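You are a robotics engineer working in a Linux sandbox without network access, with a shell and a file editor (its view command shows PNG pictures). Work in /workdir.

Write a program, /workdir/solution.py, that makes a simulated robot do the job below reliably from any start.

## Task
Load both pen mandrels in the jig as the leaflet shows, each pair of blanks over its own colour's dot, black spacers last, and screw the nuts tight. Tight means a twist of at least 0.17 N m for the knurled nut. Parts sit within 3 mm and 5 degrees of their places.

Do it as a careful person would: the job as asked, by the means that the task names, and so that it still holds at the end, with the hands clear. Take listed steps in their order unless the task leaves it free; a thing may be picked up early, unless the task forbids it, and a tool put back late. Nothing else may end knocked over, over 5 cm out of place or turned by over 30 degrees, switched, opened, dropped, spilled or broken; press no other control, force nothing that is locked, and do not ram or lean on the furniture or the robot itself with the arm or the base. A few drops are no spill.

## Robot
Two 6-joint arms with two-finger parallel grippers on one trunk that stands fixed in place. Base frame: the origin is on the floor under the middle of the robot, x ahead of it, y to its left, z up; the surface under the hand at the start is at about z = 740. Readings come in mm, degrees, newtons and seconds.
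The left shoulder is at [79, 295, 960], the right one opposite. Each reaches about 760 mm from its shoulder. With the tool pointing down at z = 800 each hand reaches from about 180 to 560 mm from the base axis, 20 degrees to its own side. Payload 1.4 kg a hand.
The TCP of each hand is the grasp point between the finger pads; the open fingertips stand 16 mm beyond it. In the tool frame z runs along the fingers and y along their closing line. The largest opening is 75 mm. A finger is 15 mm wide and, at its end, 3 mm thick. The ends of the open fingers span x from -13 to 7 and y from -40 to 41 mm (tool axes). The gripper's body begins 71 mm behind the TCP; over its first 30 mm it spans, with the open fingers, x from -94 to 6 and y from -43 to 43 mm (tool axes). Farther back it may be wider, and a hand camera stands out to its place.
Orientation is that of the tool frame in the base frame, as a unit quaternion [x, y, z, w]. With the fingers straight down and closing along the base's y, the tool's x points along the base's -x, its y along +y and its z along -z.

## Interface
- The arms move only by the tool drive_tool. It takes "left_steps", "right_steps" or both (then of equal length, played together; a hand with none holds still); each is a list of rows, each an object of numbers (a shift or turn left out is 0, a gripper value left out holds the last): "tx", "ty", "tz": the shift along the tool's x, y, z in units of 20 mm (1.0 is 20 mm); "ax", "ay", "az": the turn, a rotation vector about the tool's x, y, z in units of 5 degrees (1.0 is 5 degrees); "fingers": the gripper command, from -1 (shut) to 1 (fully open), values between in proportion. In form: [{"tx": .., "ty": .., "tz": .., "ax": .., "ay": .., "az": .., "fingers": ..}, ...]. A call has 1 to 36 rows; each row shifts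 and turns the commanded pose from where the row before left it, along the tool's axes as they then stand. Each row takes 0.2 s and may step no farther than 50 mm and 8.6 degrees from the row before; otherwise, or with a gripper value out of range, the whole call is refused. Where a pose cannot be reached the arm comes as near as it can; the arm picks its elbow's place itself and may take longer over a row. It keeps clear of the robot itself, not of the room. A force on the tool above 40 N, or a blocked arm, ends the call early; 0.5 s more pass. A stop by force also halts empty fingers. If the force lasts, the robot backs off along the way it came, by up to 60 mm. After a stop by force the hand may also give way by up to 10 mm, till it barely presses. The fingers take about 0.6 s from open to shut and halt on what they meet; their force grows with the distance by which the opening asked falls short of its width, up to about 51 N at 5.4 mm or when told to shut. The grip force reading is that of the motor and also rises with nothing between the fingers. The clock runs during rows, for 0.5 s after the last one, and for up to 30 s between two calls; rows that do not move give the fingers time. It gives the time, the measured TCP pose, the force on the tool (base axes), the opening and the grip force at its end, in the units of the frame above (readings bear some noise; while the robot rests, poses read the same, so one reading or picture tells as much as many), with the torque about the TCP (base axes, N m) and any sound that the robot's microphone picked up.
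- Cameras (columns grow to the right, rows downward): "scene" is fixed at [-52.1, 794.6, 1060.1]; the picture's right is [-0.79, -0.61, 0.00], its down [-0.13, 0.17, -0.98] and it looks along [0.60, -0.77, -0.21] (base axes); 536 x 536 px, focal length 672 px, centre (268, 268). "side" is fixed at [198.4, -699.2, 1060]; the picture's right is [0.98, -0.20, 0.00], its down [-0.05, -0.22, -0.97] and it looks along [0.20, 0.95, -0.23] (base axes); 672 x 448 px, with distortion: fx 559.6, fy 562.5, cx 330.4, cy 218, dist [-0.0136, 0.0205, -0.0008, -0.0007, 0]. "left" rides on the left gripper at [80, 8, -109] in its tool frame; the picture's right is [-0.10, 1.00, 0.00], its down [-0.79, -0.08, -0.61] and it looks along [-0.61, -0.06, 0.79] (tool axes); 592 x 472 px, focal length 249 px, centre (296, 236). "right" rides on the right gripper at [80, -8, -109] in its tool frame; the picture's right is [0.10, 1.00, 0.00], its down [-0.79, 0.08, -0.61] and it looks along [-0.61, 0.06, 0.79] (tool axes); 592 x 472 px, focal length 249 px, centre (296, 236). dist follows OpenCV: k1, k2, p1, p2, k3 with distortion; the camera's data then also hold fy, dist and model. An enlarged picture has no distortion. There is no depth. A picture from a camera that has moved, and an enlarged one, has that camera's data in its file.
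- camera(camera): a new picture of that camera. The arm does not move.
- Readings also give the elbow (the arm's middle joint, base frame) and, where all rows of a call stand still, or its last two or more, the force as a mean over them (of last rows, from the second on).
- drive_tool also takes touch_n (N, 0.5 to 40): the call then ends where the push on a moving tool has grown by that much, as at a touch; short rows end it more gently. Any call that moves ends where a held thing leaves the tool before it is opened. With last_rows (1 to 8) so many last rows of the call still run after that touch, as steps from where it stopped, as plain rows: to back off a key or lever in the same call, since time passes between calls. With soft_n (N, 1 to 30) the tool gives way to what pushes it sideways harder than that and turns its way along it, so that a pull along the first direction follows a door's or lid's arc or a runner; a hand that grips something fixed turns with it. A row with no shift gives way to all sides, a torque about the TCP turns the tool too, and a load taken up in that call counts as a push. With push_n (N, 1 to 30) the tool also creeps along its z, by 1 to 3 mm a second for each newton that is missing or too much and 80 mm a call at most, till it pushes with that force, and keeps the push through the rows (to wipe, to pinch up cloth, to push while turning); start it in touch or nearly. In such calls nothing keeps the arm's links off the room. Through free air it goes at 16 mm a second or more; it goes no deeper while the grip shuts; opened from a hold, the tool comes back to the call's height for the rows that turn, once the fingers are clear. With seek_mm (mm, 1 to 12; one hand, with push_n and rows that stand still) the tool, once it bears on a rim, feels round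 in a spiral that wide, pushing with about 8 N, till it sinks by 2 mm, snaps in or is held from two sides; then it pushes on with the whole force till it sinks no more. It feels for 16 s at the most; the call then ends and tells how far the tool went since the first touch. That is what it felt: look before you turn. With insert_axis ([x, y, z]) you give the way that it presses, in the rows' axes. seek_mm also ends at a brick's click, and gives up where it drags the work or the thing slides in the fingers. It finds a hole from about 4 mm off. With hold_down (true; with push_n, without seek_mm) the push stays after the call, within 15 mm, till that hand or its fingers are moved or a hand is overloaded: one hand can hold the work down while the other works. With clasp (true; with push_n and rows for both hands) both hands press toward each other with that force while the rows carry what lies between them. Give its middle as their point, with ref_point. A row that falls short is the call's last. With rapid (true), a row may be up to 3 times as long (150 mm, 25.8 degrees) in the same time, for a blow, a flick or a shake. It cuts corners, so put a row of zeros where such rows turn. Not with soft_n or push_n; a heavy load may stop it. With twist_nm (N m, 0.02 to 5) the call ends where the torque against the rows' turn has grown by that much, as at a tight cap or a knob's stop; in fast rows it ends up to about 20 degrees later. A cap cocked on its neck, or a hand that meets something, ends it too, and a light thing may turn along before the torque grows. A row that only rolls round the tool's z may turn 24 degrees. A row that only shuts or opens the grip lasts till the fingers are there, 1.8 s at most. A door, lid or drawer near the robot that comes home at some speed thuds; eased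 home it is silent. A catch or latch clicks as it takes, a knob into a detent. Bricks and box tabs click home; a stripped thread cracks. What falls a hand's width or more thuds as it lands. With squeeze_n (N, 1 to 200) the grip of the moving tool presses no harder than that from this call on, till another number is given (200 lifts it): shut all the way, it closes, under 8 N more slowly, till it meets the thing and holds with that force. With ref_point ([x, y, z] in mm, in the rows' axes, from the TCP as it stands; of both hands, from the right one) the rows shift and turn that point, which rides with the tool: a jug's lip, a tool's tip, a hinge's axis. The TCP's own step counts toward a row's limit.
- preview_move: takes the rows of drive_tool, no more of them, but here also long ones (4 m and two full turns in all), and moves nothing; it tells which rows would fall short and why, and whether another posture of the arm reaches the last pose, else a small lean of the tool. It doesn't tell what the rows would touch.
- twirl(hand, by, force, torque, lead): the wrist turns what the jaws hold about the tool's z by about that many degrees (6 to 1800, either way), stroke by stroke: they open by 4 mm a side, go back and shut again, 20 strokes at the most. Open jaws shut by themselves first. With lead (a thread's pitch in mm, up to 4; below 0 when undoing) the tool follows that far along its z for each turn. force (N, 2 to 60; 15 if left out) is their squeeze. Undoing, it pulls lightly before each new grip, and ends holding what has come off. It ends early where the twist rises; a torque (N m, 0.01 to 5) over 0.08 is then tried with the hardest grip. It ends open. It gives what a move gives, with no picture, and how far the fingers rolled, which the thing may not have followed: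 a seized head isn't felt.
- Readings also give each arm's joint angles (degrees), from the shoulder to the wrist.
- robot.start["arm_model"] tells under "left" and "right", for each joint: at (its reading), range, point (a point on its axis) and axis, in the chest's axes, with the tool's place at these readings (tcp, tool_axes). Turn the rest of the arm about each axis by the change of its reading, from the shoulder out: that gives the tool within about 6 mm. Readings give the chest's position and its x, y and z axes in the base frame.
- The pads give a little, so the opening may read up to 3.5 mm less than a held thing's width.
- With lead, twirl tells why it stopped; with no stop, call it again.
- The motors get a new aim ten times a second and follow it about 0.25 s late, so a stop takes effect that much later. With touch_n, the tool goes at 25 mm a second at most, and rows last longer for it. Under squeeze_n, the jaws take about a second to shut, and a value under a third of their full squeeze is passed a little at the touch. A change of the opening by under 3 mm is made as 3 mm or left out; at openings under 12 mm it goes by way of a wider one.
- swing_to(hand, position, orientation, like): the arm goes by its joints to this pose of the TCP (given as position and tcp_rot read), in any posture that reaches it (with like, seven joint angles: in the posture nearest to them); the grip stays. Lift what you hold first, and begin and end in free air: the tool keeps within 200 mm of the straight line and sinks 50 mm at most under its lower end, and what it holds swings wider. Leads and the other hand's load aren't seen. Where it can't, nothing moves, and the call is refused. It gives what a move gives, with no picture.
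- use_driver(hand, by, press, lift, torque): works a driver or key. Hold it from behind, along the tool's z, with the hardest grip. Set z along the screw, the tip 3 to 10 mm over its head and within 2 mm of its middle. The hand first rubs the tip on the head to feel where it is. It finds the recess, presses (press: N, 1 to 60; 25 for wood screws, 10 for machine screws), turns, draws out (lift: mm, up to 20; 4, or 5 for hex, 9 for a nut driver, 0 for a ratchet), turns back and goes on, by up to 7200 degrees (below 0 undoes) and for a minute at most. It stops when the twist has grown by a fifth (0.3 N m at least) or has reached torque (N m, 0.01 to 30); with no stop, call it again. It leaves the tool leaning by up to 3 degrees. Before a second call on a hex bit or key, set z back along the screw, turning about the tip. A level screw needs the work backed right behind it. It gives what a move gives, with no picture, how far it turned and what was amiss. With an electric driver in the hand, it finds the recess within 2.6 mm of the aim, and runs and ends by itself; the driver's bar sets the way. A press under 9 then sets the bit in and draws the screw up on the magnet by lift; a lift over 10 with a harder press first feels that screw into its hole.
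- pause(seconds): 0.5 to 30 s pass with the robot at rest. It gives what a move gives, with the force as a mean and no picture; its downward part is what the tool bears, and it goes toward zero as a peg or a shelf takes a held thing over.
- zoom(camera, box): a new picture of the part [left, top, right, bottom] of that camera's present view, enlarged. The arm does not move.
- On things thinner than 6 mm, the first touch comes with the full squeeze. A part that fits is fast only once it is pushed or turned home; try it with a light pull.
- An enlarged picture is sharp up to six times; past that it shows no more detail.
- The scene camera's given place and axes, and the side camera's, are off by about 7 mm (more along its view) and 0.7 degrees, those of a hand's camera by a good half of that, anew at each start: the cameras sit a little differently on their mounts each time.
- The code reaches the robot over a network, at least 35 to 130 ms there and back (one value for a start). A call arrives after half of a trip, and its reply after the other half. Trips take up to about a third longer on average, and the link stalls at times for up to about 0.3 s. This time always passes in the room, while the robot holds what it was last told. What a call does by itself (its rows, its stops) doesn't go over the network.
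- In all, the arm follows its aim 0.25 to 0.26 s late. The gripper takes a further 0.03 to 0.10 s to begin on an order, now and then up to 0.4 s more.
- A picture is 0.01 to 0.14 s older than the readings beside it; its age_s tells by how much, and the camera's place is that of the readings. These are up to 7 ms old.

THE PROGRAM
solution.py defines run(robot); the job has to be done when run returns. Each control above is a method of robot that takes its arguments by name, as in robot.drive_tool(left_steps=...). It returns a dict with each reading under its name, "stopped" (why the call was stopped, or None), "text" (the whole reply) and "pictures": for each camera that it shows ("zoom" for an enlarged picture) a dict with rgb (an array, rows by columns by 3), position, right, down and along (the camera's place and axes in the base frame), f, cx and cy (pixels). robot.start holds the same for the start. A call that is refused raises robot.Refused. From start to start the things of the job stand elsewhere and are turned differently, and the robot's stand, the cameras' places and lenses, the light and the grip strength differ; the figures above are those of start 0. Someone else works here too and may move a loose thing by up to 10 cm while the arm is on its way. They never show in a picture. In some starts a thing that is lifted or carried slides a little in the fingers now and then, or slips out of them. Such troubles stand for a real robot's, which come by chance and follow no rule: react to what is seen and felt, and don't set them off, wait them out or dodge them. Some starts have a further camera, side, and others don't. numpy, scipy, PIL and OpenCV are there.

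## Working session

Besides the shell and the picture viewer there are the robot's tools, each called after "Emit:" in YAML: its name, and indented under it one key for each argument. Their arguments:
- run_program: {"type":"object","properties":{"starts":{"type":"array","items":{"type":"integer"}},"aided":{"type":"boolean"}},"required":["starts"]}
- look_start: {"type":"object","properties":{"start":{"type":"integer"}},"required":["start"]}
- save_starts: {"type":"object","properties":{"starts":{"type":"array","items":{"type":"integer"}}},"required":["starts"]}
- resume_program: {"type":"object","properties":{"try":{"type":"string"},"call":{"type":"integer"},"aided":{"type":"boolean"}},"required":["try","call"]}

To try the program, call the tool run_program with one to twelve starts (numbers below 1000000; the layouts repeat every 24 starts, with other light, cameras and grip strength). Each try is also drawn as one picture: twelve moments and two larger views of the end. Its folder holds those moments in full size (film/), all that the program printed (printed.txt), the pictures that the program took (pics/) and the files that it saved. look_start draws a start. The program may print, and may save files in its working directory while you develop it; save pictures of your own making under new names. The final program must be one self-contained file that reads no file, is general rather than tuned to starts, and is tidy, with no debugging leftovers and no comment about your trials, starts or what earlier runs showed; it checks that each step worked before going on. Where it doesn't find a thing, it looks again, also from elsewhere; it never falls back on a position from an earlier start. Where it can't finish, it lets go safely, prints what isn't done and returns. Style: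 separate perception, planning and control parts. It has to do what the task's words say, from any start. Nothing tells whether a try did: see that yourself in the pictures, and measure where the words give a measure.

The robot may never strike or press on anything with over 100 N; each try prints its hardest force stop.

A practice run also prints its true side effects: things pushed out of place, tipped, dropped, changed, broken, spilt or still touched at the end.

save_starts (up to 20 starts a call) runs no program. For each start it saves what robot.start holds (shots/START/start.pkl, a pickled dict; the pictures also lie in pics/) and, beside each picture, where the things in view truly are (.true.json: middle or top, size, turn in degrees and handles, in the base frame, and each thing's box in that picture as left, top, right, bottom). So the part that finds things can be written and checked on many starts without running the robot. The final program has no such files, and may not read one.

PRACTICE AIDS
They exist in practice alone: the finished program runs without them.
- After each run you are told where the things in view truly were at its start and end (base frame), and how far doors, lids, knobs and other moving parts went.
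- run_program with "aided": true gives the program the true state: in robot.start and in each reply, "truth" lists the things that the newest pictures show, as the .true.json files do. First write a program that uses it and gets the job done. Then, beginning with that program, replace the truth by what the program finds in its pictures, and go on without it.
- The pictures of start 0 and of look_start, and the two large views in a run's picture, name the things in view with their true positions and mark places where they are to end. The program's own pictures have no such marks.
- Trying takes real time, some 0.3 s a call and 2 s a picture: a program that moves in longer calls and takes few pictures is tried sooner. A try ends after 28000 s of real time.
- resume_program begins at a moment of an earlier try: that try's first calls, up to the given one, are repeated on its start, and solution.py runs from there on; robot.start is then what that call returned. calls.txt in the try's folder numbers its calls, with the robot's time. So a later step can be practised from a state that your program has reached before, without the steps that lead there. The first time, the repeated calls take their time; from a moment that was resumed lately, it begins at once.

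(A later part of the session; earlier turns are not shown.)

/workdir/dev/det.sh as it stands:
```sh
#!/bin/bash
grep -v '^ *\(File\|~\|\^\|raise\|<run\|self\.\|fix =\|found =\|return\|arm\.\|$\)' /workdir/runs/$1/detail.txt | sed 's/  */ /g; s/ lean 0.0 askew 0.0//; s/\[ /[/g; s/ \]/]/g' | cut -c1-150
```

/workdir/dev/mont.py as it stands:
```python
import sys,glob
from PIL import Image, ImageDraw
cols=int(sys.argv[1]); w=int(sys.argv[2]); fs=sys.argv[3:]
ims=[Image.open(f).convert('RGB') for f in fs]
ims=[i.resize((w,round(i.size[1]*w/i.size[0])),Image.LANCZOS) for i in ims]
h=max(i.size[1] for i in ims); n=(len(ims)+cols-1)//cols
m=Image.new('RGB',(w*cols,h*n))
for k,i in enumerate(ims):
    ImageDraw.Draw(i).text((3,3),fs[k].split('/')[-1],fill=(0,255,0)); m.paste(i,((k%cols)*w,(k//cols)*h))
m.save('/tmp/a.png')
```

View /tmp/a.png

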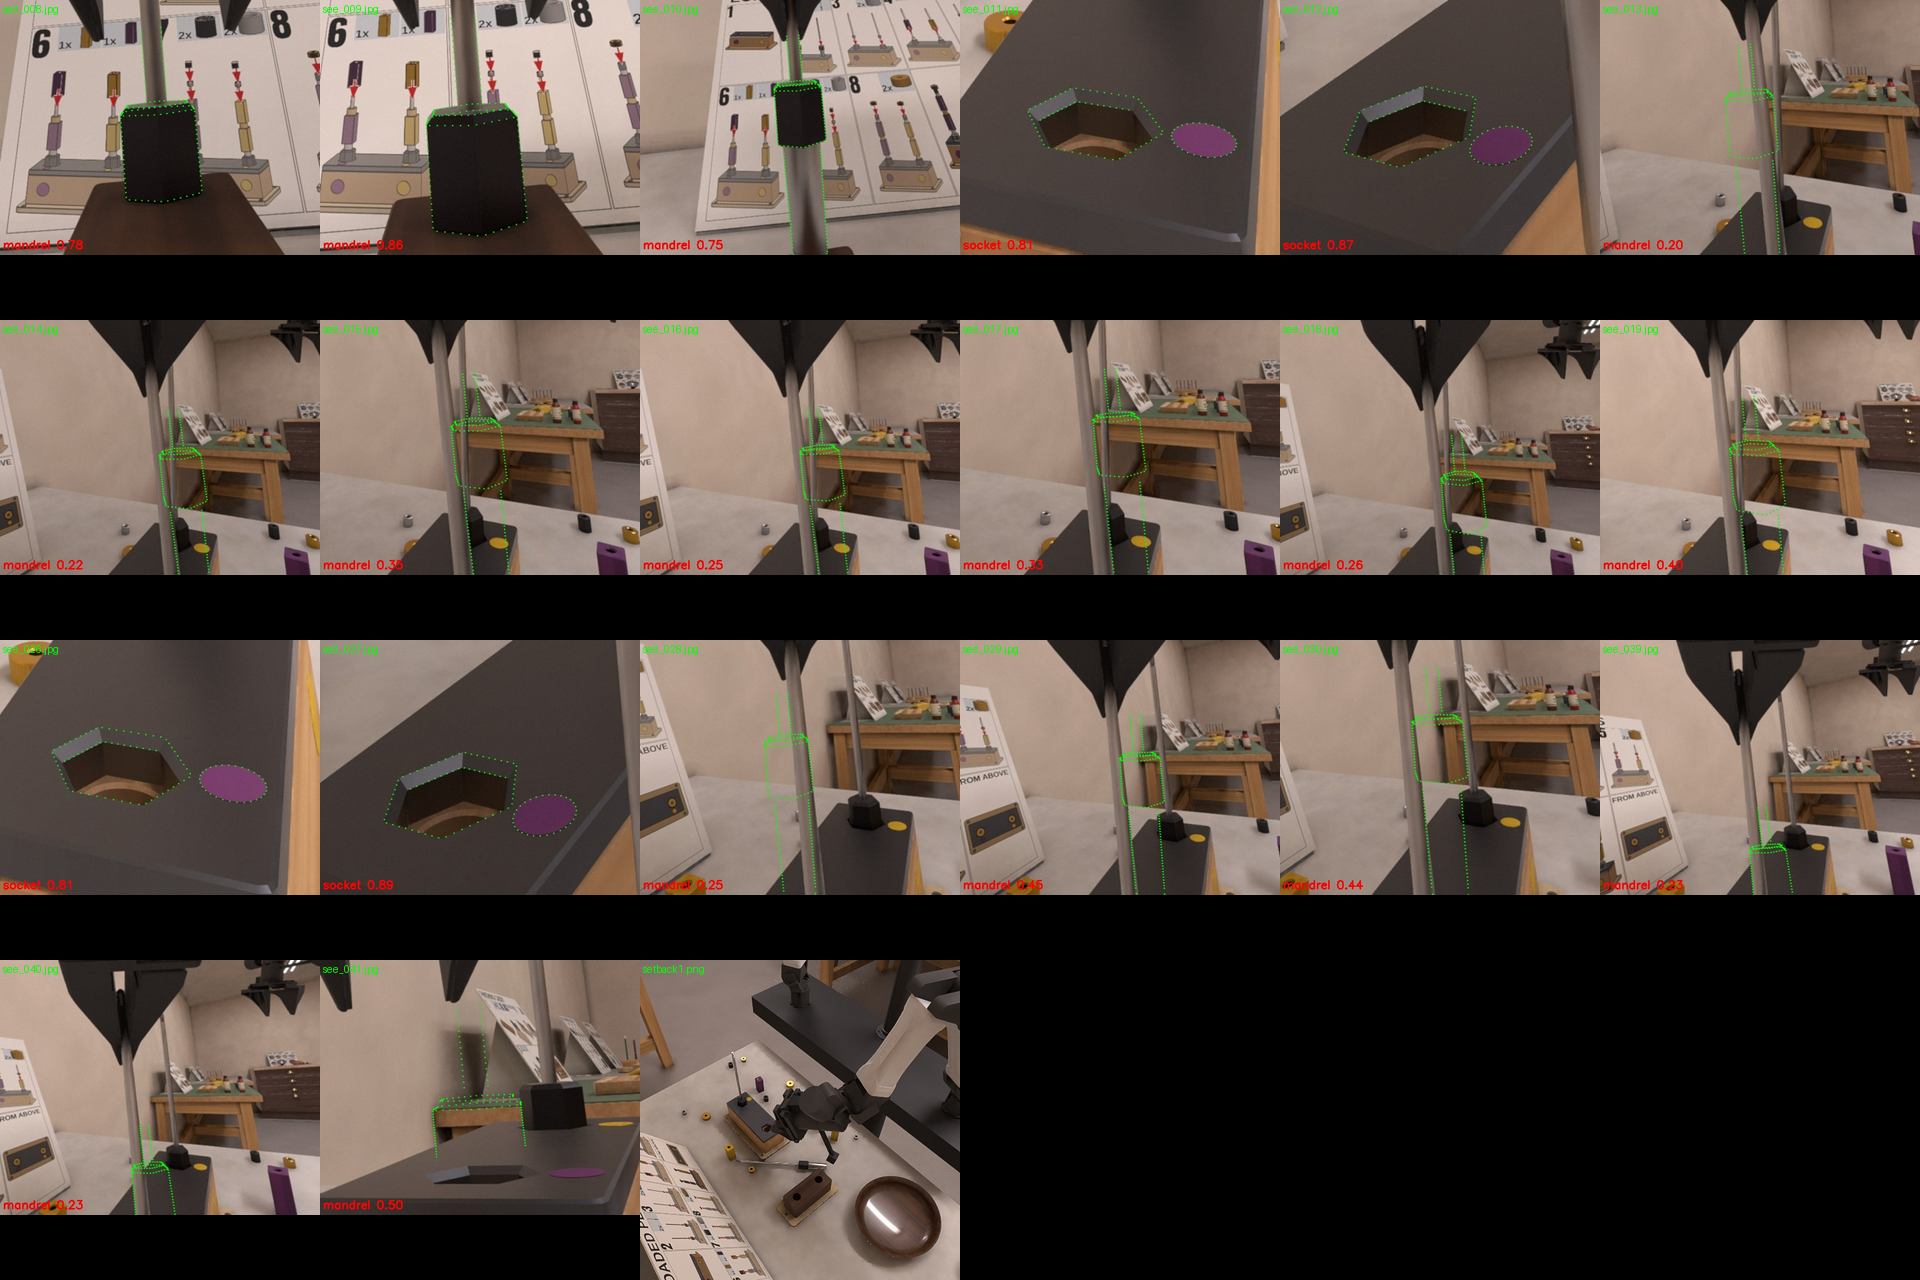

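```bash
cd /workdir; awk '$1>=131 && $1<=254' runs/036_start7/readings.txt | cut -c1-170
```

```text
132 295.6 drive l n2  p[403.2 -87.2 890.8] F[ 1. -2. -1.] T[-0.02  0.03  0.04] gap 30.3 g 0  
133 296.4 swing l n0  p[402.8 -86.8 890.6] F[ 1. -2. -1.] T[0.01 0.02 0.04] gap 30.3 g 0  
134 300.5 drive l n18  p[451.5 189.9 879.4] F[ 3. -2. -1.] T[ 0.03  0.04 -0.04] gap 30.3 g 0  
136 303.1 drive l n8  p[494.4 191.1 880.7] F[-3.  0.  0.] T[ 0.   -0.04  0.02] gap 30.3 g 0  
138 304.6 drive l n4 {'rapid': True} p[490.1 193.6 876.2] F[ 0.  0. -0.] T[-0.01  0.04  0.01] gap 30.3 g 0  
139 306.0 drive l n4 {'rapid': True} p[493.  191.4 880.6] F[ 1. -1. -0.] T[0.02 0.02 0.01] gap 30.3 g 0  
140 307.2 drive l n2 {'squeeze_n': 200} p[493.1 191.8 880.7] F[ 2. -0.  0.] T[ 0.02  0.01 -0.03] gap 5.3 g 59  
141 309.9 drive l n11  p[492.3 193.3 947. ] F[ 0. -0. -5.] T[-0.01 -0.04 -0.03] gap 5.3 g 59  
143 310.9 swing l n0  p[492.6 193.3 947.5] F[-1.  0. -4.] T[-0.02 -0.02 -0.02] gap 5.3 g 59  
144 315.5 drive l n20  p[437.5  82.8 949.7] F[-0.  1. -0.] T[0.   0.09 0.07] gap 5.3 g 60  
146 316.4 swing l n0  p[437.4  82.8 949.3] F[-0. -0.  0.] T[0.01 0.05 0.03] gap 5.3 g 59  
147 319.6 drive l n13  p[355.7  33.7 953.4] F[ 2. -2. -2.] T[ 0.03 -0.01 -0.01] gap 5.3 g 58  
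149 320.6 swing l n0  p[355.8  33.7 953.4] F[ 2. -1. -2.] T[ 0.05  0.04 -0.01] gap 5.3 g 59  
150 323.2 drive l n10  p[413.6 -14.8 963.1] F[-7.  1.  3.] T[0.13 0.58 0.14] gap 3.7 g 59  
164 330.6 drive l n9  p[ 414.5  -15.3 1010.4] F[-0. -1. -4.] T[-0.08 -0.09  0.  ] gap 3.7 g 59  
165 331.4 swing l n0  p[ 414.6  -15.3 1010.6] F[ 0. -1. -4.] T[-0.12 -0.05  0.03] gap 3.7 g 60  
166 334.2 drive l n11  p[437.5  81.  954.3] F[ 3. -1. -1.] T[0.03 0.16 0.07] gap 3.7 g 59  
168 335.1 swing l n0  p[437.5  81.  954.2] F[ 2. -2. -1.] T[-0.05  0.08  0.05] gap 3.7 g 60  
169 338.3 drive l n13  p[360.1  34.4 956.8] F[ 2. -2. -2.] T[-0.01 -0.02 -0.01] gap 3.7 g 58  
171 339.2 swing l n0  p[360.1  34.5 956.7] F[ 3. -1. -1.] T[ 0.02  0.   -0.05] gap 3.7 g 59  
172 341.8 drive l n10  p[430.1  -0.8 952.2] F[-4.  3.  2.] T[0.25 0.21 0.07] gap 3.7 g 59  
186 349.5 drive l n7  p[444.3   5.  953.9] F[-5.  2.  4.] T[0.27 0.37 0.07] gap 3.7 g 59  
187 350.9 drive l n4 {'rapid': True} p[444.    4.4 954.3] F[-3.  1.  1.] T[0.17 0.28 0.06] gap 3.7 g 59  
188 352.3 drive l n4 {'rapid': True} p[443.9   4.1 954.7] F[ 0. -0.  2.] T[0.22 0.3  0.06] gap 3.7 g 59  
189 353.6 drive l n4 {'rapid': True} p[443.7   3.8 955. ] F[-2. -0.  1.] T[0.12 0.23 0.06] gap 3.7 g 59  
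190 355.0 drive l n4 {'rapid': True} p[443.7   3.7 954.7] F[-2.  0.  1.] T[0.19 0.26 0.03] gap 3.7 g 59  
191 356.5 drive l n4 {'rapid': True} p[444.3   4.8 954.7] F[-2.  0.  0.] T[0.03 0.13 0.07] gap 3.7 g 59  
192 357.9 drive l n4 {'rapid': True} p[444.4   4.8 954.6] F[-2.  0.  1.] T[0.17 0.21 0.05] gap 3.7 g 59  
193 359.3 drive l n4 {'rapid': True} p[444.3   4.4 954.6] F[-0.  0.  2.] T[0.19 0.25 0.02] gap 3.7 g 60  
194 360.6 drive l n4 {'rapid': True} p[444.2   4.4 954.8] F[0. 0. 2.] T[0.2  0.26 0.02] gap 3.7 g 59  
195 362.0 drive l n4 {'rapid': True} p[444.3   4.5 954.7] F[-1. -0. -0.] T[0.1  0.19 0.07] gap 3.7 g 59  
196 363.4 drive l n4 {'rapid': True} p[444.3   4.6 954.6] F[-1.  0.  1.] T[0.13 0.2  0.02] gap 3.7 g 59  
197 364.8 drive l n4 {'rapid': True} p[444.4   4.7 954.7] F[-3.  0.  0.] T[0.16 0.21 0.06] gap 3.7 g 59  
198 366.1 drive l n4 {'rapid': True} p[444.2   3.8 954.3] F[-2.  2.  1.] T[0.17 0.22 0.  ] gap 3.7 g 59  
199 367.5 drive l n4 {'rapid': True} p[444.2   3.7 954.6] F[-1.  1.  1.] T[0.16 0.22 0.04] gap 3.7 g 59  
200 368.9 drive l n4 {'rapid': True} p[444.1   4.4 955.1] F[0. 0. 1.] T[0.16 0.24 0.02] gap 3.7 g 59  
201 370.3 drive l n4 {'rapid': True} p[444.    4.1 955.2] F[-2. -1.  1.] T[0.09 0.16 0.05] gap 3.7 g 59  
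202 372.8 drive l n10  p[450.7  -2.3 951.3] F[-2.  1.  7.] T[0.15 0.6  0.06] gap 3.7 g 59  
203 375.2 drive l n9  p[447.1   5.8 949.1] F[ 0. -0. -3.] T[-0.13 -0.08 -0.02] gap 3.7 g 58  
204 376.6 drive l n4 {'rapid': True} p[445.4   5.9 947.7] F[-0. -0. -2.] T[-0.11 -0.04 -0.02] gap 3.7 g 60  
205 378.0 drive l n4 {'rapid': True} p[444.4   6.6 947.5] F[-1. -0. -1.] T[-0.03 -0.04  0.01] gap 3.7 g 59  
206 379.4 drive l n4 {'rapid': True} p[445.    7.2 947.7] F[ 1.  0. -1.] T[0.02 0.01 0.04] gap 3.7 g 59  
207 380.7 drive l n4 {'rapid': True} p[445.2   7.4 947.4] F[-1.  0. -2.] T[-0.02 -0.02  0.04] gap 3.7 g 60  
208 382.1 drive l n4 {'rapid': True} p[445.1   7.3 947.5] F[ 0. -1. -1.] T[0.05 0.   0.06] gap 3.7 g 59  
209 383.5 drive l n4 {'rapid': True} p[445.2   7.5 947.2] F[-1.  0. -0.] T[0.01 0.05 0.03] gap 3.7 g 59  
210 384.9 drive l n4 {'rapid': True} p[445.1   7.5 947.2] F[-1.  1. -2.] T[-0.09 -0.08  0.02] gap 3.7 g 59  
211 386.2 drive l n4 {'rapid': True} p[445.1   7.6 947.5] F[ 0. -0. -1.] T[0.03 0.   0.02] gap 3.7 g 59  
212 387.6 drive l n4 {'rapid': True} p[445.    7.6 947.4] F[-0.  1. -1.] T[-0.03 -0.06  0.02] gap 3.7 g 59  
213 389.0 drive l n4 {'rapid': True} p[444.9   7.9 948. ] F[ 0. -0.  0.] T[ 0.04  0.02 -0.02] gap 3.7 g 58  
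214 390.4 drive l n4 {'rapid': True} p[445.    8.  947.5] F[0. 1. 0.] T[0.09 0.06 0.02] gap 3.7 g 59  
215 391.8 drive l n4 {'rapid': True} p[444.9   8.1 947.7] F[-1. -1. -1.] T[ 0.02 -0.01  0.05] gap 3.7 g 59  
216 393.2 drive l n4 {'rapid': True} p[445.1   8.2 947.3] F[-1.  0.  1.] T[0.08 0.08 0.06] gap 3.7 g 60  
217 394.6 drive l n4 {'rapid': True} p[444.9   7.9 947.4] F[-0.  0.  0.] T[0.12 0.08 0.  ] gap 3.7 g 59  
218 395.9 drive l n4 {'rapid': True} p[444.8   7.9 947.5] F[ 0. -0.  1.] T[0.18 0.09 0.01] gap 3.7 g 60  
219 397.3 drive l n4 {'rapid': True} p[444.5   7.6 947.8] F[ 0. -0.  0.] T[0.2  0.13 0.01] gap 3.7 g 59  
220 399.7 drive l n9  p[447.3  -1.  944.6] F[-0. -1.  5.] T[0.23 0.44 0.12] gap 3.7 g 59  
221 401.9 drive l n8  p[441.4   8.2 939.8] F[-1. -1. -4.] T[-0.19 -0.13  0.  ] gap 3.7 g 59  
222 403.2 drive l n4 {'rapid': True} p[448.8  11.1 944.6] F[-0. -1. -2.] T[-0.13 -0.11  0.03] gap 3.7 g 59  
223 404.6 drive l n4 {'rapid': True} p[447.9  11.8 938.5] F[-0. -1. -2.] T[-0.12 -0.11  0.03] gap 3.7 g 59  
224 406.0 drive l n4 {'rapid': True} p[446.2  11.2 938.9] F[ 1. -0. -2.] T[-0.1  -0.11 -0.02] gap 3.7 g 59  
225 407.4 drive l n4 {'rapid': True} p[446.   10.9 939. ] F[-1.  0. -1.] T[-0.14 -0.09  0.05] gap 3.7 g 59  
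226 408.7 drive l n4 {'rapid': True} p[446.3  10.9 939. ] F[-1. -1. -2.] T[-0.12 -0.11 -0.01] gap 3.7 g 59  
227 410.1 drive l n4 {'rapid': True} p[445.9  10.9 938.8] F[-0.  0. -2.] T[-0.1  -0.07  0.02] gap 3.7 g 58  
228 411.5 drive l n4 {'rapid': True} p[446.1  11.  941. ] F[ 0. -1. -1.] T[-0.12 -0.07  0.03] gap 3.7 g 59  
229 412.9 drive l n4 {'rapid': True} p[445.1   9.6 940.6] F[ 0. -0. -1.] T[-0.12 -0.08 -0.02] gap 3.7 g 59  
230 414.8 drive l n7  p[449.1   0.2 934.3] F[-0. -1.  4.] T[0.2  0.44 0.13] gap 3.7 g 59  
231 416.8 drive l n7  p[447.9   9.5 940.6] F[ 0. -0. -3.] T[-0.19 -0.1   0.  ] gap 3.7 g 59  
232 418.2 drive l n4 {'rapid': True} p[444.8  11.9 938. ] F[-1.  0. -3.] T[-0.11 -0.12 -0.01] gap 3.7 g 58  
233 419.6 drive l n4 {'rapid': True} p[443.6  11.3 938.5] F[-1.  0. -2.] T[-0.16 -0.11 -0.01] gap 3.7 g 59  
234 421.6 drive l n7  p[446.3   6.1 927.3] F[-0.  0.  3.] T[0.24 0.41 0.1 ] gap 3.7 g 59  
235 423.3 drive l n6  p[444.8  11.1 940.1] F[-0. -0. -5.] T[-0.18 -0.12  0.01] gap 3.7 g 59  
236 424.7 drive l n4 {'rapid': True} p[444.    5.6 944.4] F[-2. -0. -2.] T[-0.16 -0.08 -0.02] gap 3.7 g 59  
237 426.1 drive l n4 {'rapid': True} p[444.    7.4 942. ] F[-1. -0. -1.] T[-0.15 -0.09 -0.01] gap 3.7 g 59  
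238 427.5 drive l n4 {'rapid': True} p[443.2   6.7 942.2] F[-0.  1. -1.] T[-0.16 -0.14  0.03] gap 3.7 g 59  
239 429.6 drive l n8  p[446.    2.8 924.1] F[-1. -0.  3.] T[0.23 0.33 0.11] gap 3.7 g 59  
240 431.6 drive l n7  p[445.3   5.5 941.2] F[-0. -0. -4.] T[-0.21 -0.12 -0.02] gap 3.7 g 59  
241 433.0 drive l n4 {'rapid': True} p[442.7  11.  937. ] F[-0.  0. -2.] T[-0.16 -0.1   0.01] gap 3.7 g 59  
242 434.4 drive l n4 {'rapid': True} p[441.7  11.4 938.2] F[-0.  0. -2.] T[-0.16 -0.08  0.03] gap 3.7 g 59  
243 435.7 drive l n4 {'rapid': True} p[441.7  11.4 938.6] F[-1. -0. -2.] T[-0.13 -0.09  0.04] gap 3.7 g 59  
244 437.1 drive l n4 {'rapid': True} p[441.5  11.1 939. ] F[-2.  0. -1.] T[-0.13 -0.1  -0.01] gap 3.7 g 59  
245 439.1 drive l n7  p[443.7   7.3 920.9] F[-0.  0.  3.] T[0.24 0.28 0.06] gap 3.7 g 60  
246 441.9 drive l n11  p[451.9   1.3 896.7] F[ 1. -2.  3.] T[0.15 0.17 0.03] gap 3.7 g 59  
247 444.2 drive l n9  p[447.4   6.9 889. ] F[ 4. -0. -1.] T[ 0.03 -0.08 -0.12] gap 3.7 g 59  
248 446.8 drive l n10  p[447.2   2.4 884.3] F[-4.  1.  1.] T[0.12 0.17 0.14] gap 3.7 g 59  
249 448.0 drive l n2  p[449.    3.5 884.9] F[-2.  1.  0.] T[ 0.   -0.01  0.06] gap 19.7 g 0  
250 450.3 drive l n8  p[431.4  45.7 880.2] F[ 2. -2. -1.] T[0.01 0.06 0.01] gap 19.7 g 0  
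253 452.5 drive l n2  p[430.8  45.7 880.9] F[ 2. -1. -1.] T[0.03 0.08 0.  ] gap 31.6 g 0  
254 455.1 drive l n10  p[418.7  72.5 921.8] F[ 2. -2. -2.] T[-0.03 -0.01  0.02] gap 31.6 g 0  
```

```bash
cd /workdir; python3 dev/mont.py 6 320 runs/036_start16/see_0{18,19,20,21,22,23,24,25,33,34,35}.jpg runs/036_start16/setback1.png runs/036_start10/see_0{08,09,10,11,12,13,14,15,23,24,25}.jpg runs/036_start10/setback1.png runs/036_start9/see_0{01,02,03,04,05,06,07,08,13,14,15}.jpg runs/036_start9/setback1.png;  awk '$1>=134 && $1<=180' runs/036_start16/readings.txt | cut -c1-170
```

```text
135 273.6 drive l n2  p[490.4 148.  867.8] F[ 2. -1. -1.] T[ 0.04  0.03 -0.04] gap 30.4 g 0  
136 274.4 swing l n0  p[490.3 147.9 867.7] F[ 2. -1. -1.] T[ 0.02  0.07 -0.01] gap 30.4 g 0  
137 278.2 drive l n16  p[560.6 333.  867.1] F[-3.  0.  2.] T[0.01 0.01 0.02] gap 30.4 g 0  
139 280.9 drive l n9  p[601.9 352.8 863.3] F[-2. -0.  0.] T[-0.02 -0.04  0.04] gap 30.4 g 0  
141 282.8 drive l n6  p[599.6 352.4 862.9] F[-3. -1.  0.] T[ 0.01 -0.03 -0.05] gap 30.4 g 0  
142 284.2 drive l n4 {'rapid': True} p[599.4 350.8 862.5] F[-1. -1. -0.] T[-0.01 -0.01 -0.02] gap 30.4 g 0  
143 285.6 drive l n4 {'rapid': True} p[599.  351.6 862.8] F[ 2.  0. -1.] T[ 0.03  0.05 -0.02] gap 30.4 g 0  
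144 286.7 drive l n2 {'squeeze_n': 200} p[599.2 351.2 862.8] F[-1. -0.  0.] T[ 0.   -0.06  0.01] gap 5.5 g 53  
145 289.5 drive l n11  p[596.3 351.2 927.4] F[-0. -0. -4.] T[ 0.02 -0.05  0.02] gap 5.5 g 52  
147 290.5 swing l n0  p[597.7 350.8 929.5] F[-0.  1. -4.] T[ 0.03 -0.06  0.05] gap 5.5 g 52  
148 297.4 drive l n30  p[508.3 128.7 932.6] F[-2.  1. -1.] T[ 0.02  0.02 -0.02] gap 5.5 g 52  
150 298.3 swing l n0  p[508.5 128.7 932.7] F[-2.  2. -1.] T[0.06 0.06 0.  ] gap 5.5 g 52  
151 301.1 drive l n11  p[449.9  57.6 935.5] F[ 3. -1. -2.] T[ 0.06  0.03 -0.03] gap 5.5 g 52  
153 302.0 swing l n0  p[449.9  57.5 936.8] F[ 3. -1. -3.] T[-0.01  0.06 -0.02] gap 5.5 g 52  
154 304.7 drive l n11  p[522.5  30.9 947. ] F[-6. -0.  1.] T[-0.2   0.31  0.09] gap 5.9 g 52  {'heard': 'thud'}
168 312.7 drive l n9  p[523.8  33.2 994.2] F[ 0.  0. -4.] T[-0.06 -0.11 -0.01] gap 5.9 g 52  
169 313.5 swing l n0  p[523.6  33.6 994. ] F[ 0. -1. -4.] T[-0.08 -0.09  0.03] gap 5.9 g 52  
170 316.4 drive l n12  p[512.4 126.3 948.5] F[ 2. -1. -0.] T[0.01 0.18 0.05] gap 5.9 g 52  
172 317.4 swing l n0  p[512.3 126.3 948.5] F[ 2. -1.  1.] T[0.01 0.26 0.06] gap 5.9 g 52  
173 320.2 drive l n11  p[458.6  58.  948.5] F[ 3. -0. -1.] T[ 0.03 -0.07 -0.06] gap 5.9 g 52  
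175 321.1 swing l n0  p[458.5  58.1 948.4] F[ 2. -1. -0.] T[ 0.12  0.02 -0.05] gap 5.9 g 52  
176 323.9 drive l n11  p[528.4  39.9 941.6] F[-5.  1.  0.] T[-0.02  0.14  0.06] gap 5.9 g 52  
```

View /tmp/a.png

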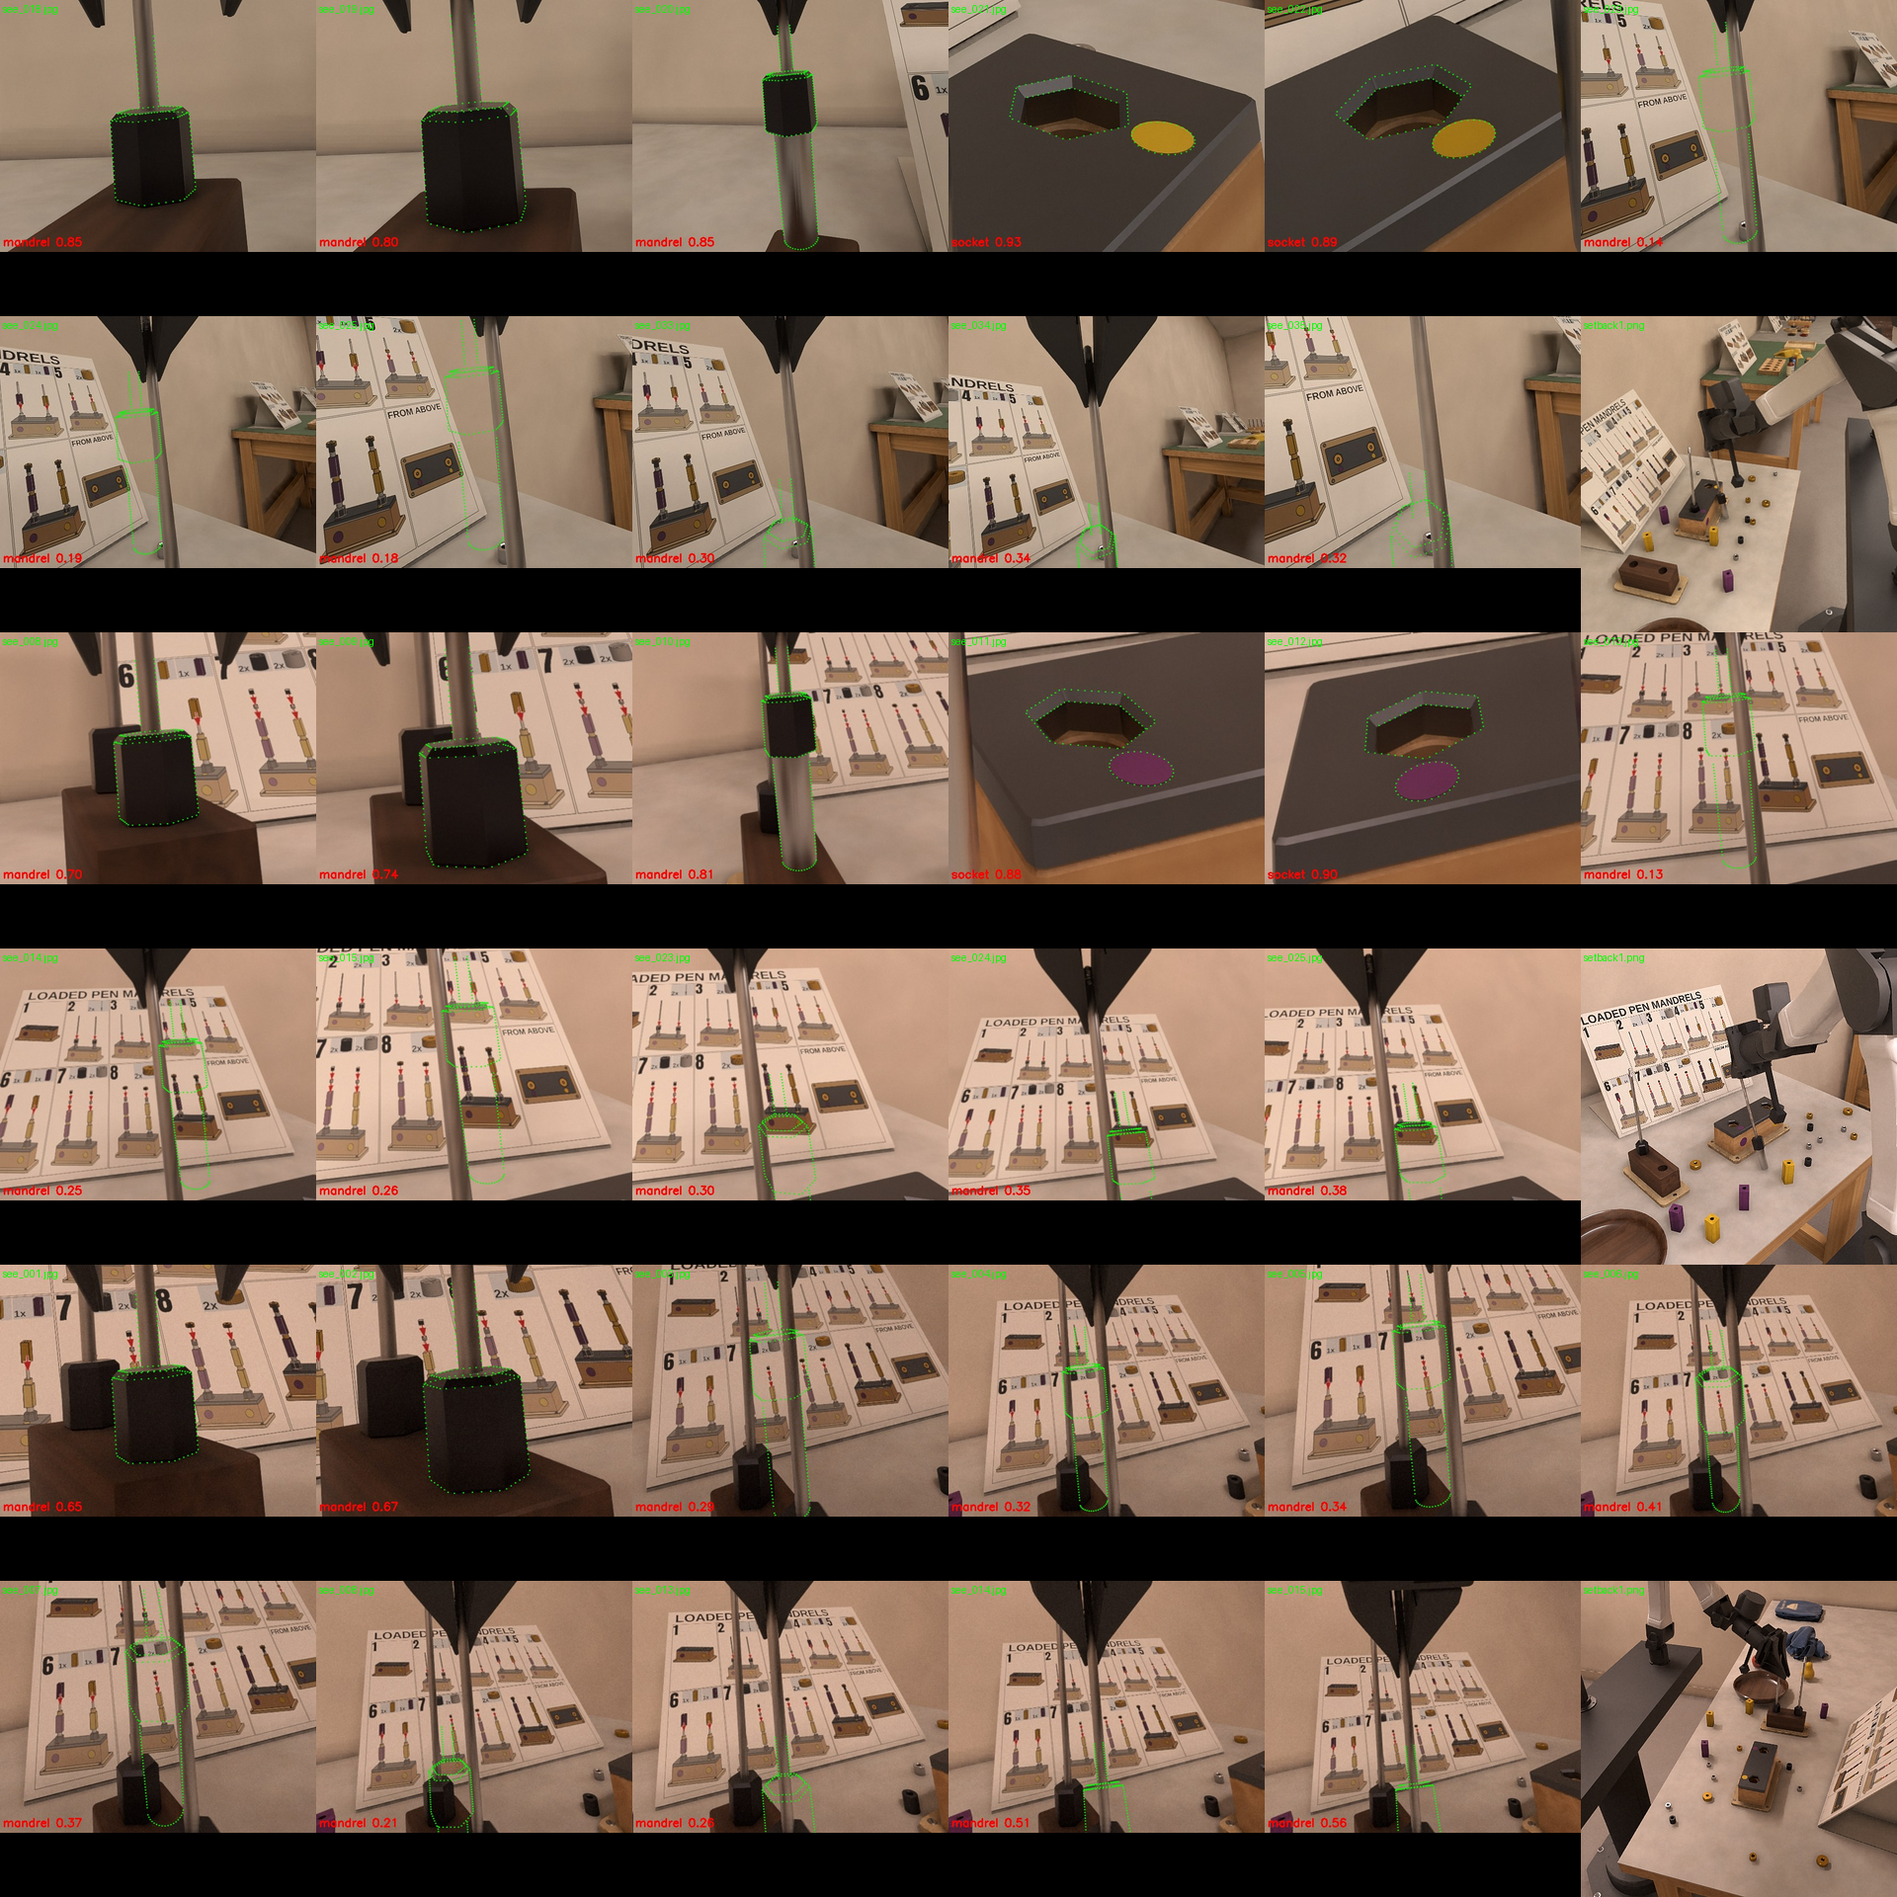

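```bash
cd /workdir; grep -B2 -H "left the tool\|thud" runs/03[3-6]*/readings.txt | sed 's/runs\///; s/readings.txt//; s/  */ /g' | cut -c1-210; awk '$1>=128 && $1<=160' runs/036_start10/readings.txt | cut -c1-150
```

```text
036_start11/-801 1562.2 drive r n7 p[ 590.7 -115.5 786.8] F[-1. -0. -2.] T[0.01 0. 0. ] gap 23.6 g 27 
036_start11/-803 1563.2 swing r n0 p[ 590.3 -115. 786.7] F[-0. 1. -3.] T[-0.01 -0.01 -0.02] gap 23.6 g 27 
036_start11/:804 1565.8 drive r n36 p[585.9 -64.1 840.6] F[ 2. 0. -2.] T[ 0.02 -0.02 -0.05] gap 0.0 g 39 stopped in row 8 (right hand): the held thing left the tool; the commanded pose is now the measured one {
--
036_start14/-230 438.2 drive l n7 p[447.6 97.7 796.2] F[-2. 0. -2.] T[0.04 0.01 0.03] gap 11.8 g 20 
036_start14/-232 439.1 swing l n0 p[447.8 97.6 796.4] F[ 0. -0. -1.] T[ 0. -0.01 -0.01] gap 11.8 g 21 
036_start14/:233 445.6 drive l n35 p[ 498.3 110.9 1085.7] F[-3. 2. -2.] T[ 0.03 0.03 -0.02] gap 0.0 g 45 stopped in row 29 (left hand): the held thing left the tool; the commanded pose is now the measured one {
--
036_start16/-151 301.1 drive l n11 p[449.9 57.6 935.5] F[ 3. -1. -2.] T[ 0.06 0.03 -0.03] gap 5.5 g 52 
036_start16/-153 302.0 swing l n0 p[449.9 57.5 936.8] F[ 3. -1. -3.] T[-0.01 0.06 -0.02] gap 5.5 g 52 
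036_start16/:154 304.7 drive l n11 p[522.5 30.9 947. ] F[-6. -0. 1.] T[-0.2 0.31 0.09] gap 5.9 g 52 {'heard': 'thud'}
--
036_start7/-966 1743.5 drive r n9 p[ 436.1 4.1 1091.2] F[-2. -1. -2.] T[ 0.04 -0.07 -0.05] gap 11.2 g 25 
036_start7/-967 1744.3 swing r n0 p[ 436.2 4.5 1091.7] F[-2. -2. -2.] T[ 0.03 -0.01 -0.02] gap 11.2 g 25 
036_start7/:968 1751.0 drive r n35 p[313.3 7.8 820.6] F[-1. 0. 1.] T[-0.06 0.01 0.04] gap 0.0 g 0 stopped in row 29 (right hand): the held thing left the tool; the commanded pose is now the measured one {'stopp
129 275.0 drive l n2  p[372.7  36.  792.6] F[-0.  1. -1.] T[-0.01 -0.04  0.05] gap 30.4 g 0  
130 275.9 swing l n0  p[373.   35.7 792.9] F[-0. -0. -1.] T[ 0.   -0.02  0.  ] gap 30.4 g 0  
131 281.5 drive l n25  p[487.4 307.9 855.6] F[-0. -0.  2.] T[-0.04  0.04  0.05] gap 30.4 g 0  
133 284.4 drive l n9  p[537.6 302.6 858.9] F[-2. -0.  1.] T[ 0.02 -0.03 -0.07] gap 30.4 g 0  
135 286.1 drive l n4 {'rapid': True} p[535.9 302.2 859.4] F[ 0. -0. -2.] T[ 0.02 -0.01 -0.04] gap 30.4 g 0  
136 287.5 drive l n4 {'rapid': True} p[534.7 302.1 860.4] F[-0. -0. -0.] T[-0.01 -0.03  0.01] gap 30.4 g 0  
137 288.9 drive l n4 {'rapid': True} p[533.8 301.  859.2] F[-1.  0. -1.] T[ 0.03 -0.02  0.02] gap 30.4 g 0  
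138 290.4 drive l n4 {'rapid': True} p[533.6 301.  859.5] F[ 1. -0. -1.] T[ 0.04  0.03 -0.01] gap 30.4 g 0  
139 291.8 drive l n4 {'rapid': True} p[533.  301.  858.1] F[ 1. -0. -1.] T[-0.03  0.05 -0.02] gap 30.4 g 0  
140 293.0 drive l n2 {'squeeze_n': 200} p[532.9 300.7 858.1] F[ 2. -0. -1.] T[0. 0. 0.] gap 5.3 g 58  
141 295.8 drive l n11  p[533.9 300.8 925.9] F[ 0.  0. -4.] T[ 0.02 -0.05  0.01] gap 5.3 g 58  
143 296.9 swing l n0  p[534.1 300.8 926.2] F[ 0.  0. -5.] T[ 0.03 -0.05 -0.04] gap 5.3 g 58  
144 300.5 drive l n15  p[475.8 161.2 927.2] F[ 4.  0. -3.] T[-0.03  0.03 -0.05] gap 5.3 g 58  
146 301.6 swing l n0  p[475.7 161.2 927.1] F[ 3. -1. -1.] T[ 0.04  0.   -0.05] gap 5.3 g 58  
147 304.4 drive l n11  p[459.7  72.8 925.3] F[-2.  4. -1.] T[-0.03 -0.04 -0.04] gap 5.3 g 58  
149 305.5 swing l n0  p[459.8  72.8 925.4] F[-3.  2. -3.] T[-0.02 -0.03 -0.04] gap 5.3 g 58  
150 308.5 drive l n12  p[539.2  96.6 941.5] F[-5.  0.  1.] T[-0.18  0.22  0.08] gap 3.7 g 57  
```

```bash
cd /workdir; for s in 4 6 8 11 12 13 14; do echo "=== $s"; dev/det.sh 036_start$s | grep -B3 -A1 '^ !\|^Trying' | cut -c1-140 | head -42; done
```

```text
=== 4
 seated 0.82 [-0.13 -1.67 0.6] yaw 1
 > brass [409. -266.] r tilt 45 az 0.0 40.0 cost 4.9 purple call 357 see 67 t 646
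 pick [0.57 -0.08 0.77]
 !1 take take take_part close_on call 369 see 70 gap [75.0, 0.0]
Setback: the fingers did not close on the brass as they should.
=== 6
 > mandrel [494. 209.] l tilt 62 az 350.0 350.0 cost 5.6 purple call 72 see 0 t 167
 load [1.1 -0.4 2.] [-0.2 -0.2 0.1] 0.75
 load [0.9 -0.3 -0.1] [-0. -0.2 0.1] 0.73
 !1 deliver insert_mandrel look call 101 see 7 gap [20.8, 75.2]
Setback: the mandrel is not seen where it should be.
--
 lowered 102 of 106 [-0.1 -0.7 1.]
 seated 0.63 [-1.07 1.75 0.12] yaw 0
 > yellow [429. 252.] r tilt 52 az 0.0 0.0 cost 10.4 yellow call 471 see 107 t 755
 !2 take take take_part above reach call 480 see 109 gap [32.8, 29.6]
Setback: the right arm can't reach its goal.
--
 lowered 30 of 32 [-1.3 -0. -3.4]
 seated 0.67 [-1.11 0.05 0.27] yaw 0
 > spacer [597. -30.] l tilt 49 az 280.0 320.0 cost 9.1 purple call 783 see 185 t 1241
 !3 take take take_part look call 790 see 186 gap [27.2, 29.2]
Setback: the spacer is not seen where it should be.
=== 8
 > mandrel [483. 305.] l tilt 62 az 350.0 350.0 cost 5.2 purple call 95 see 0 t 233
 !1 take take take_mandrel look call 100 see 1 gap [29.9, 74.9]
Setback: the mandrel is not seen where it should be.
=== 11
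 lowered 100 of 106 [-0.9 0.1 -1.4]
 seated 0.67 [-0.38 -0.27 0.63] yaw 20
 > brass [237. -173.] l tilt 45 az 280.0 320.0 cost 5.0 yellow call 337 see 68 t 650
 !1 take take take_part look call 341 see 69 gap [27.0, 32.9]
Setback: the brass is not seen where it should be.
--
 > nut [598. -110.] r tilt 45 az 20.0 90.0 cost 6.2 purple call 784 see 158 t 1536
 pick [0.61 1.34 2.11]
 load [-0.4 0.2 -1.3] [-0. 0. -0.1] 0.64
 !2 deliver start_nut engage travel follow glide glide drive send call 805 see 163 gap [32.9, 0.0]
Setback: the right arm was stopped: stopped in row 8 (right hand): the held thing left the tool; the commanded pose is now the measured one.
=== 12
 pick [-0.69 -0.56 -1.55]
 load [0.9 -0.2 4.1] [0.5 -0.2 0.] 0.70
 load [1.9 -0.2 -21.1] [-0.2 -3.9 0.1] 0.86
Trying again: the mandrel is not seen where it should be.
 load [0.9 -0.1 -0.3] [0. -0.6 0.1] 0.87
=== 13
=== 14
 > steel [434. 91.] l tilt 39 az 260.0 330.0 cost 7.2 purple call 205 see 27 t 394
 pick [1.55 0.01 0.07]
 load [-0.1 -0.1 -0.4] [0.1 -0.2 0.] 0.69
 !1 deliver thread_part engage travel follow glide glide drive send call 234 see 32 gap [0.0, 27.3]
Setback: the left arm was stopped: stopped in row 29 (left hand): the held thing left the tool; the commanded pose is now the measured one.
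 review 6 [('yellow', array([423., 165.])), ('nut', array([424., 18.])), ('brass', array([431., 126.])), ('spacer', array([434., 240.])), ('
 > steel [391. 61.] r tilt 39 lean 0 askew 0.0 az 110.0 30.0 cost 4.9 [390. -100.] call 257 see 32 t 492
 !2 take take take_part look call 262 see 33 gap [12.1, 24.5]
Setback: the steel is not seen where it should be.
 review 22 [('nut', array([424., 18.])), ('brass', array([431., 126.])), ('yellow', array([424., 166.])), ('brass', array([663., 60.])), ('p
 > steel [391. 60.] r tilt 4 lean 0 askew 0.0 az 330.0 30.0 cost 4.8 [470. -140.] call 344 see 33 t 694
 !3 take take take_part look call 351 see 34 gap [12.1, 24.5]
Setback: the steel is not seen where it should be.
--
 lowered 131 of 155 [-0.4 0.1 1.2]
 seated 0.85 [0.04 0.33 0.62] yaw 0
 > brass [431. 127.] l tilt 45 az 330.0 0.0 cost 5.2 purple call 608 see 78 t 1177
 !4 take take take_part look call 612 see 79 gap [26.7, 25.4]
Setback: the brass is not seen where it should be.
--
 engage -3.0 [-1.7 -0.98 -2.01] [-0.5 0.1 -0.2 -0.3 0.7 0.3 -0.1]
 load [0.4 0.1 -0.1] [-0. -0.1 -0.] 0.62
 engage 1.5 [4.42 -1.66 -2.45] [-0.4 0.1 0.3 -0.1]
Trying again: the brass does not go onto the rod.
 load [-4.7 0. -2.] [-0.2 14.1 -0.1] 0.58
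--
 lowered 99 of 105 [0.2 0.1 -0.8]
 seated 0.66 [0.27 -0.5 0.96] yaw 20
 > yellow [646. 179.] l tilt 32 lean 0 askew 0 az 270.0 0.0 cost 5.5 [410. 140.] call 1009 see 151 t 1800
 !5 take take take_part settle reach call 1018 see 152 gap [31.0, 30.4]
Setback: the left arm can't reach its goal.
 > yellow [646. 179.] l tilt 32 lean 0 askew 0 az 270.0 0.0 cost 8.5 [410. 140.] call 1021 see 152 t 1828
 !6 take take take_part settle reach call 1036 see 153 gap [31.0, 30.4]
Setback: the left arm can't reach its goal.
--
 seated 0.97 [-0.58 0.93 0.06] yaw -1
 > purple [618. 121.] l tilt 25 lean 10 askew 0 az 270.0 0.0 cost 11.5 [410. 140.] call 1133 see 171 t 2003
 pick [-12.94 2.71 -25.]
 !7 take take take_part close_on call 1211 see 175 gap [0.0, 32.9]
Setback: the fingers did not close on the purple as they should.
--
 lowered 91 of 93 [-0.9 1.6 -0.9]
```

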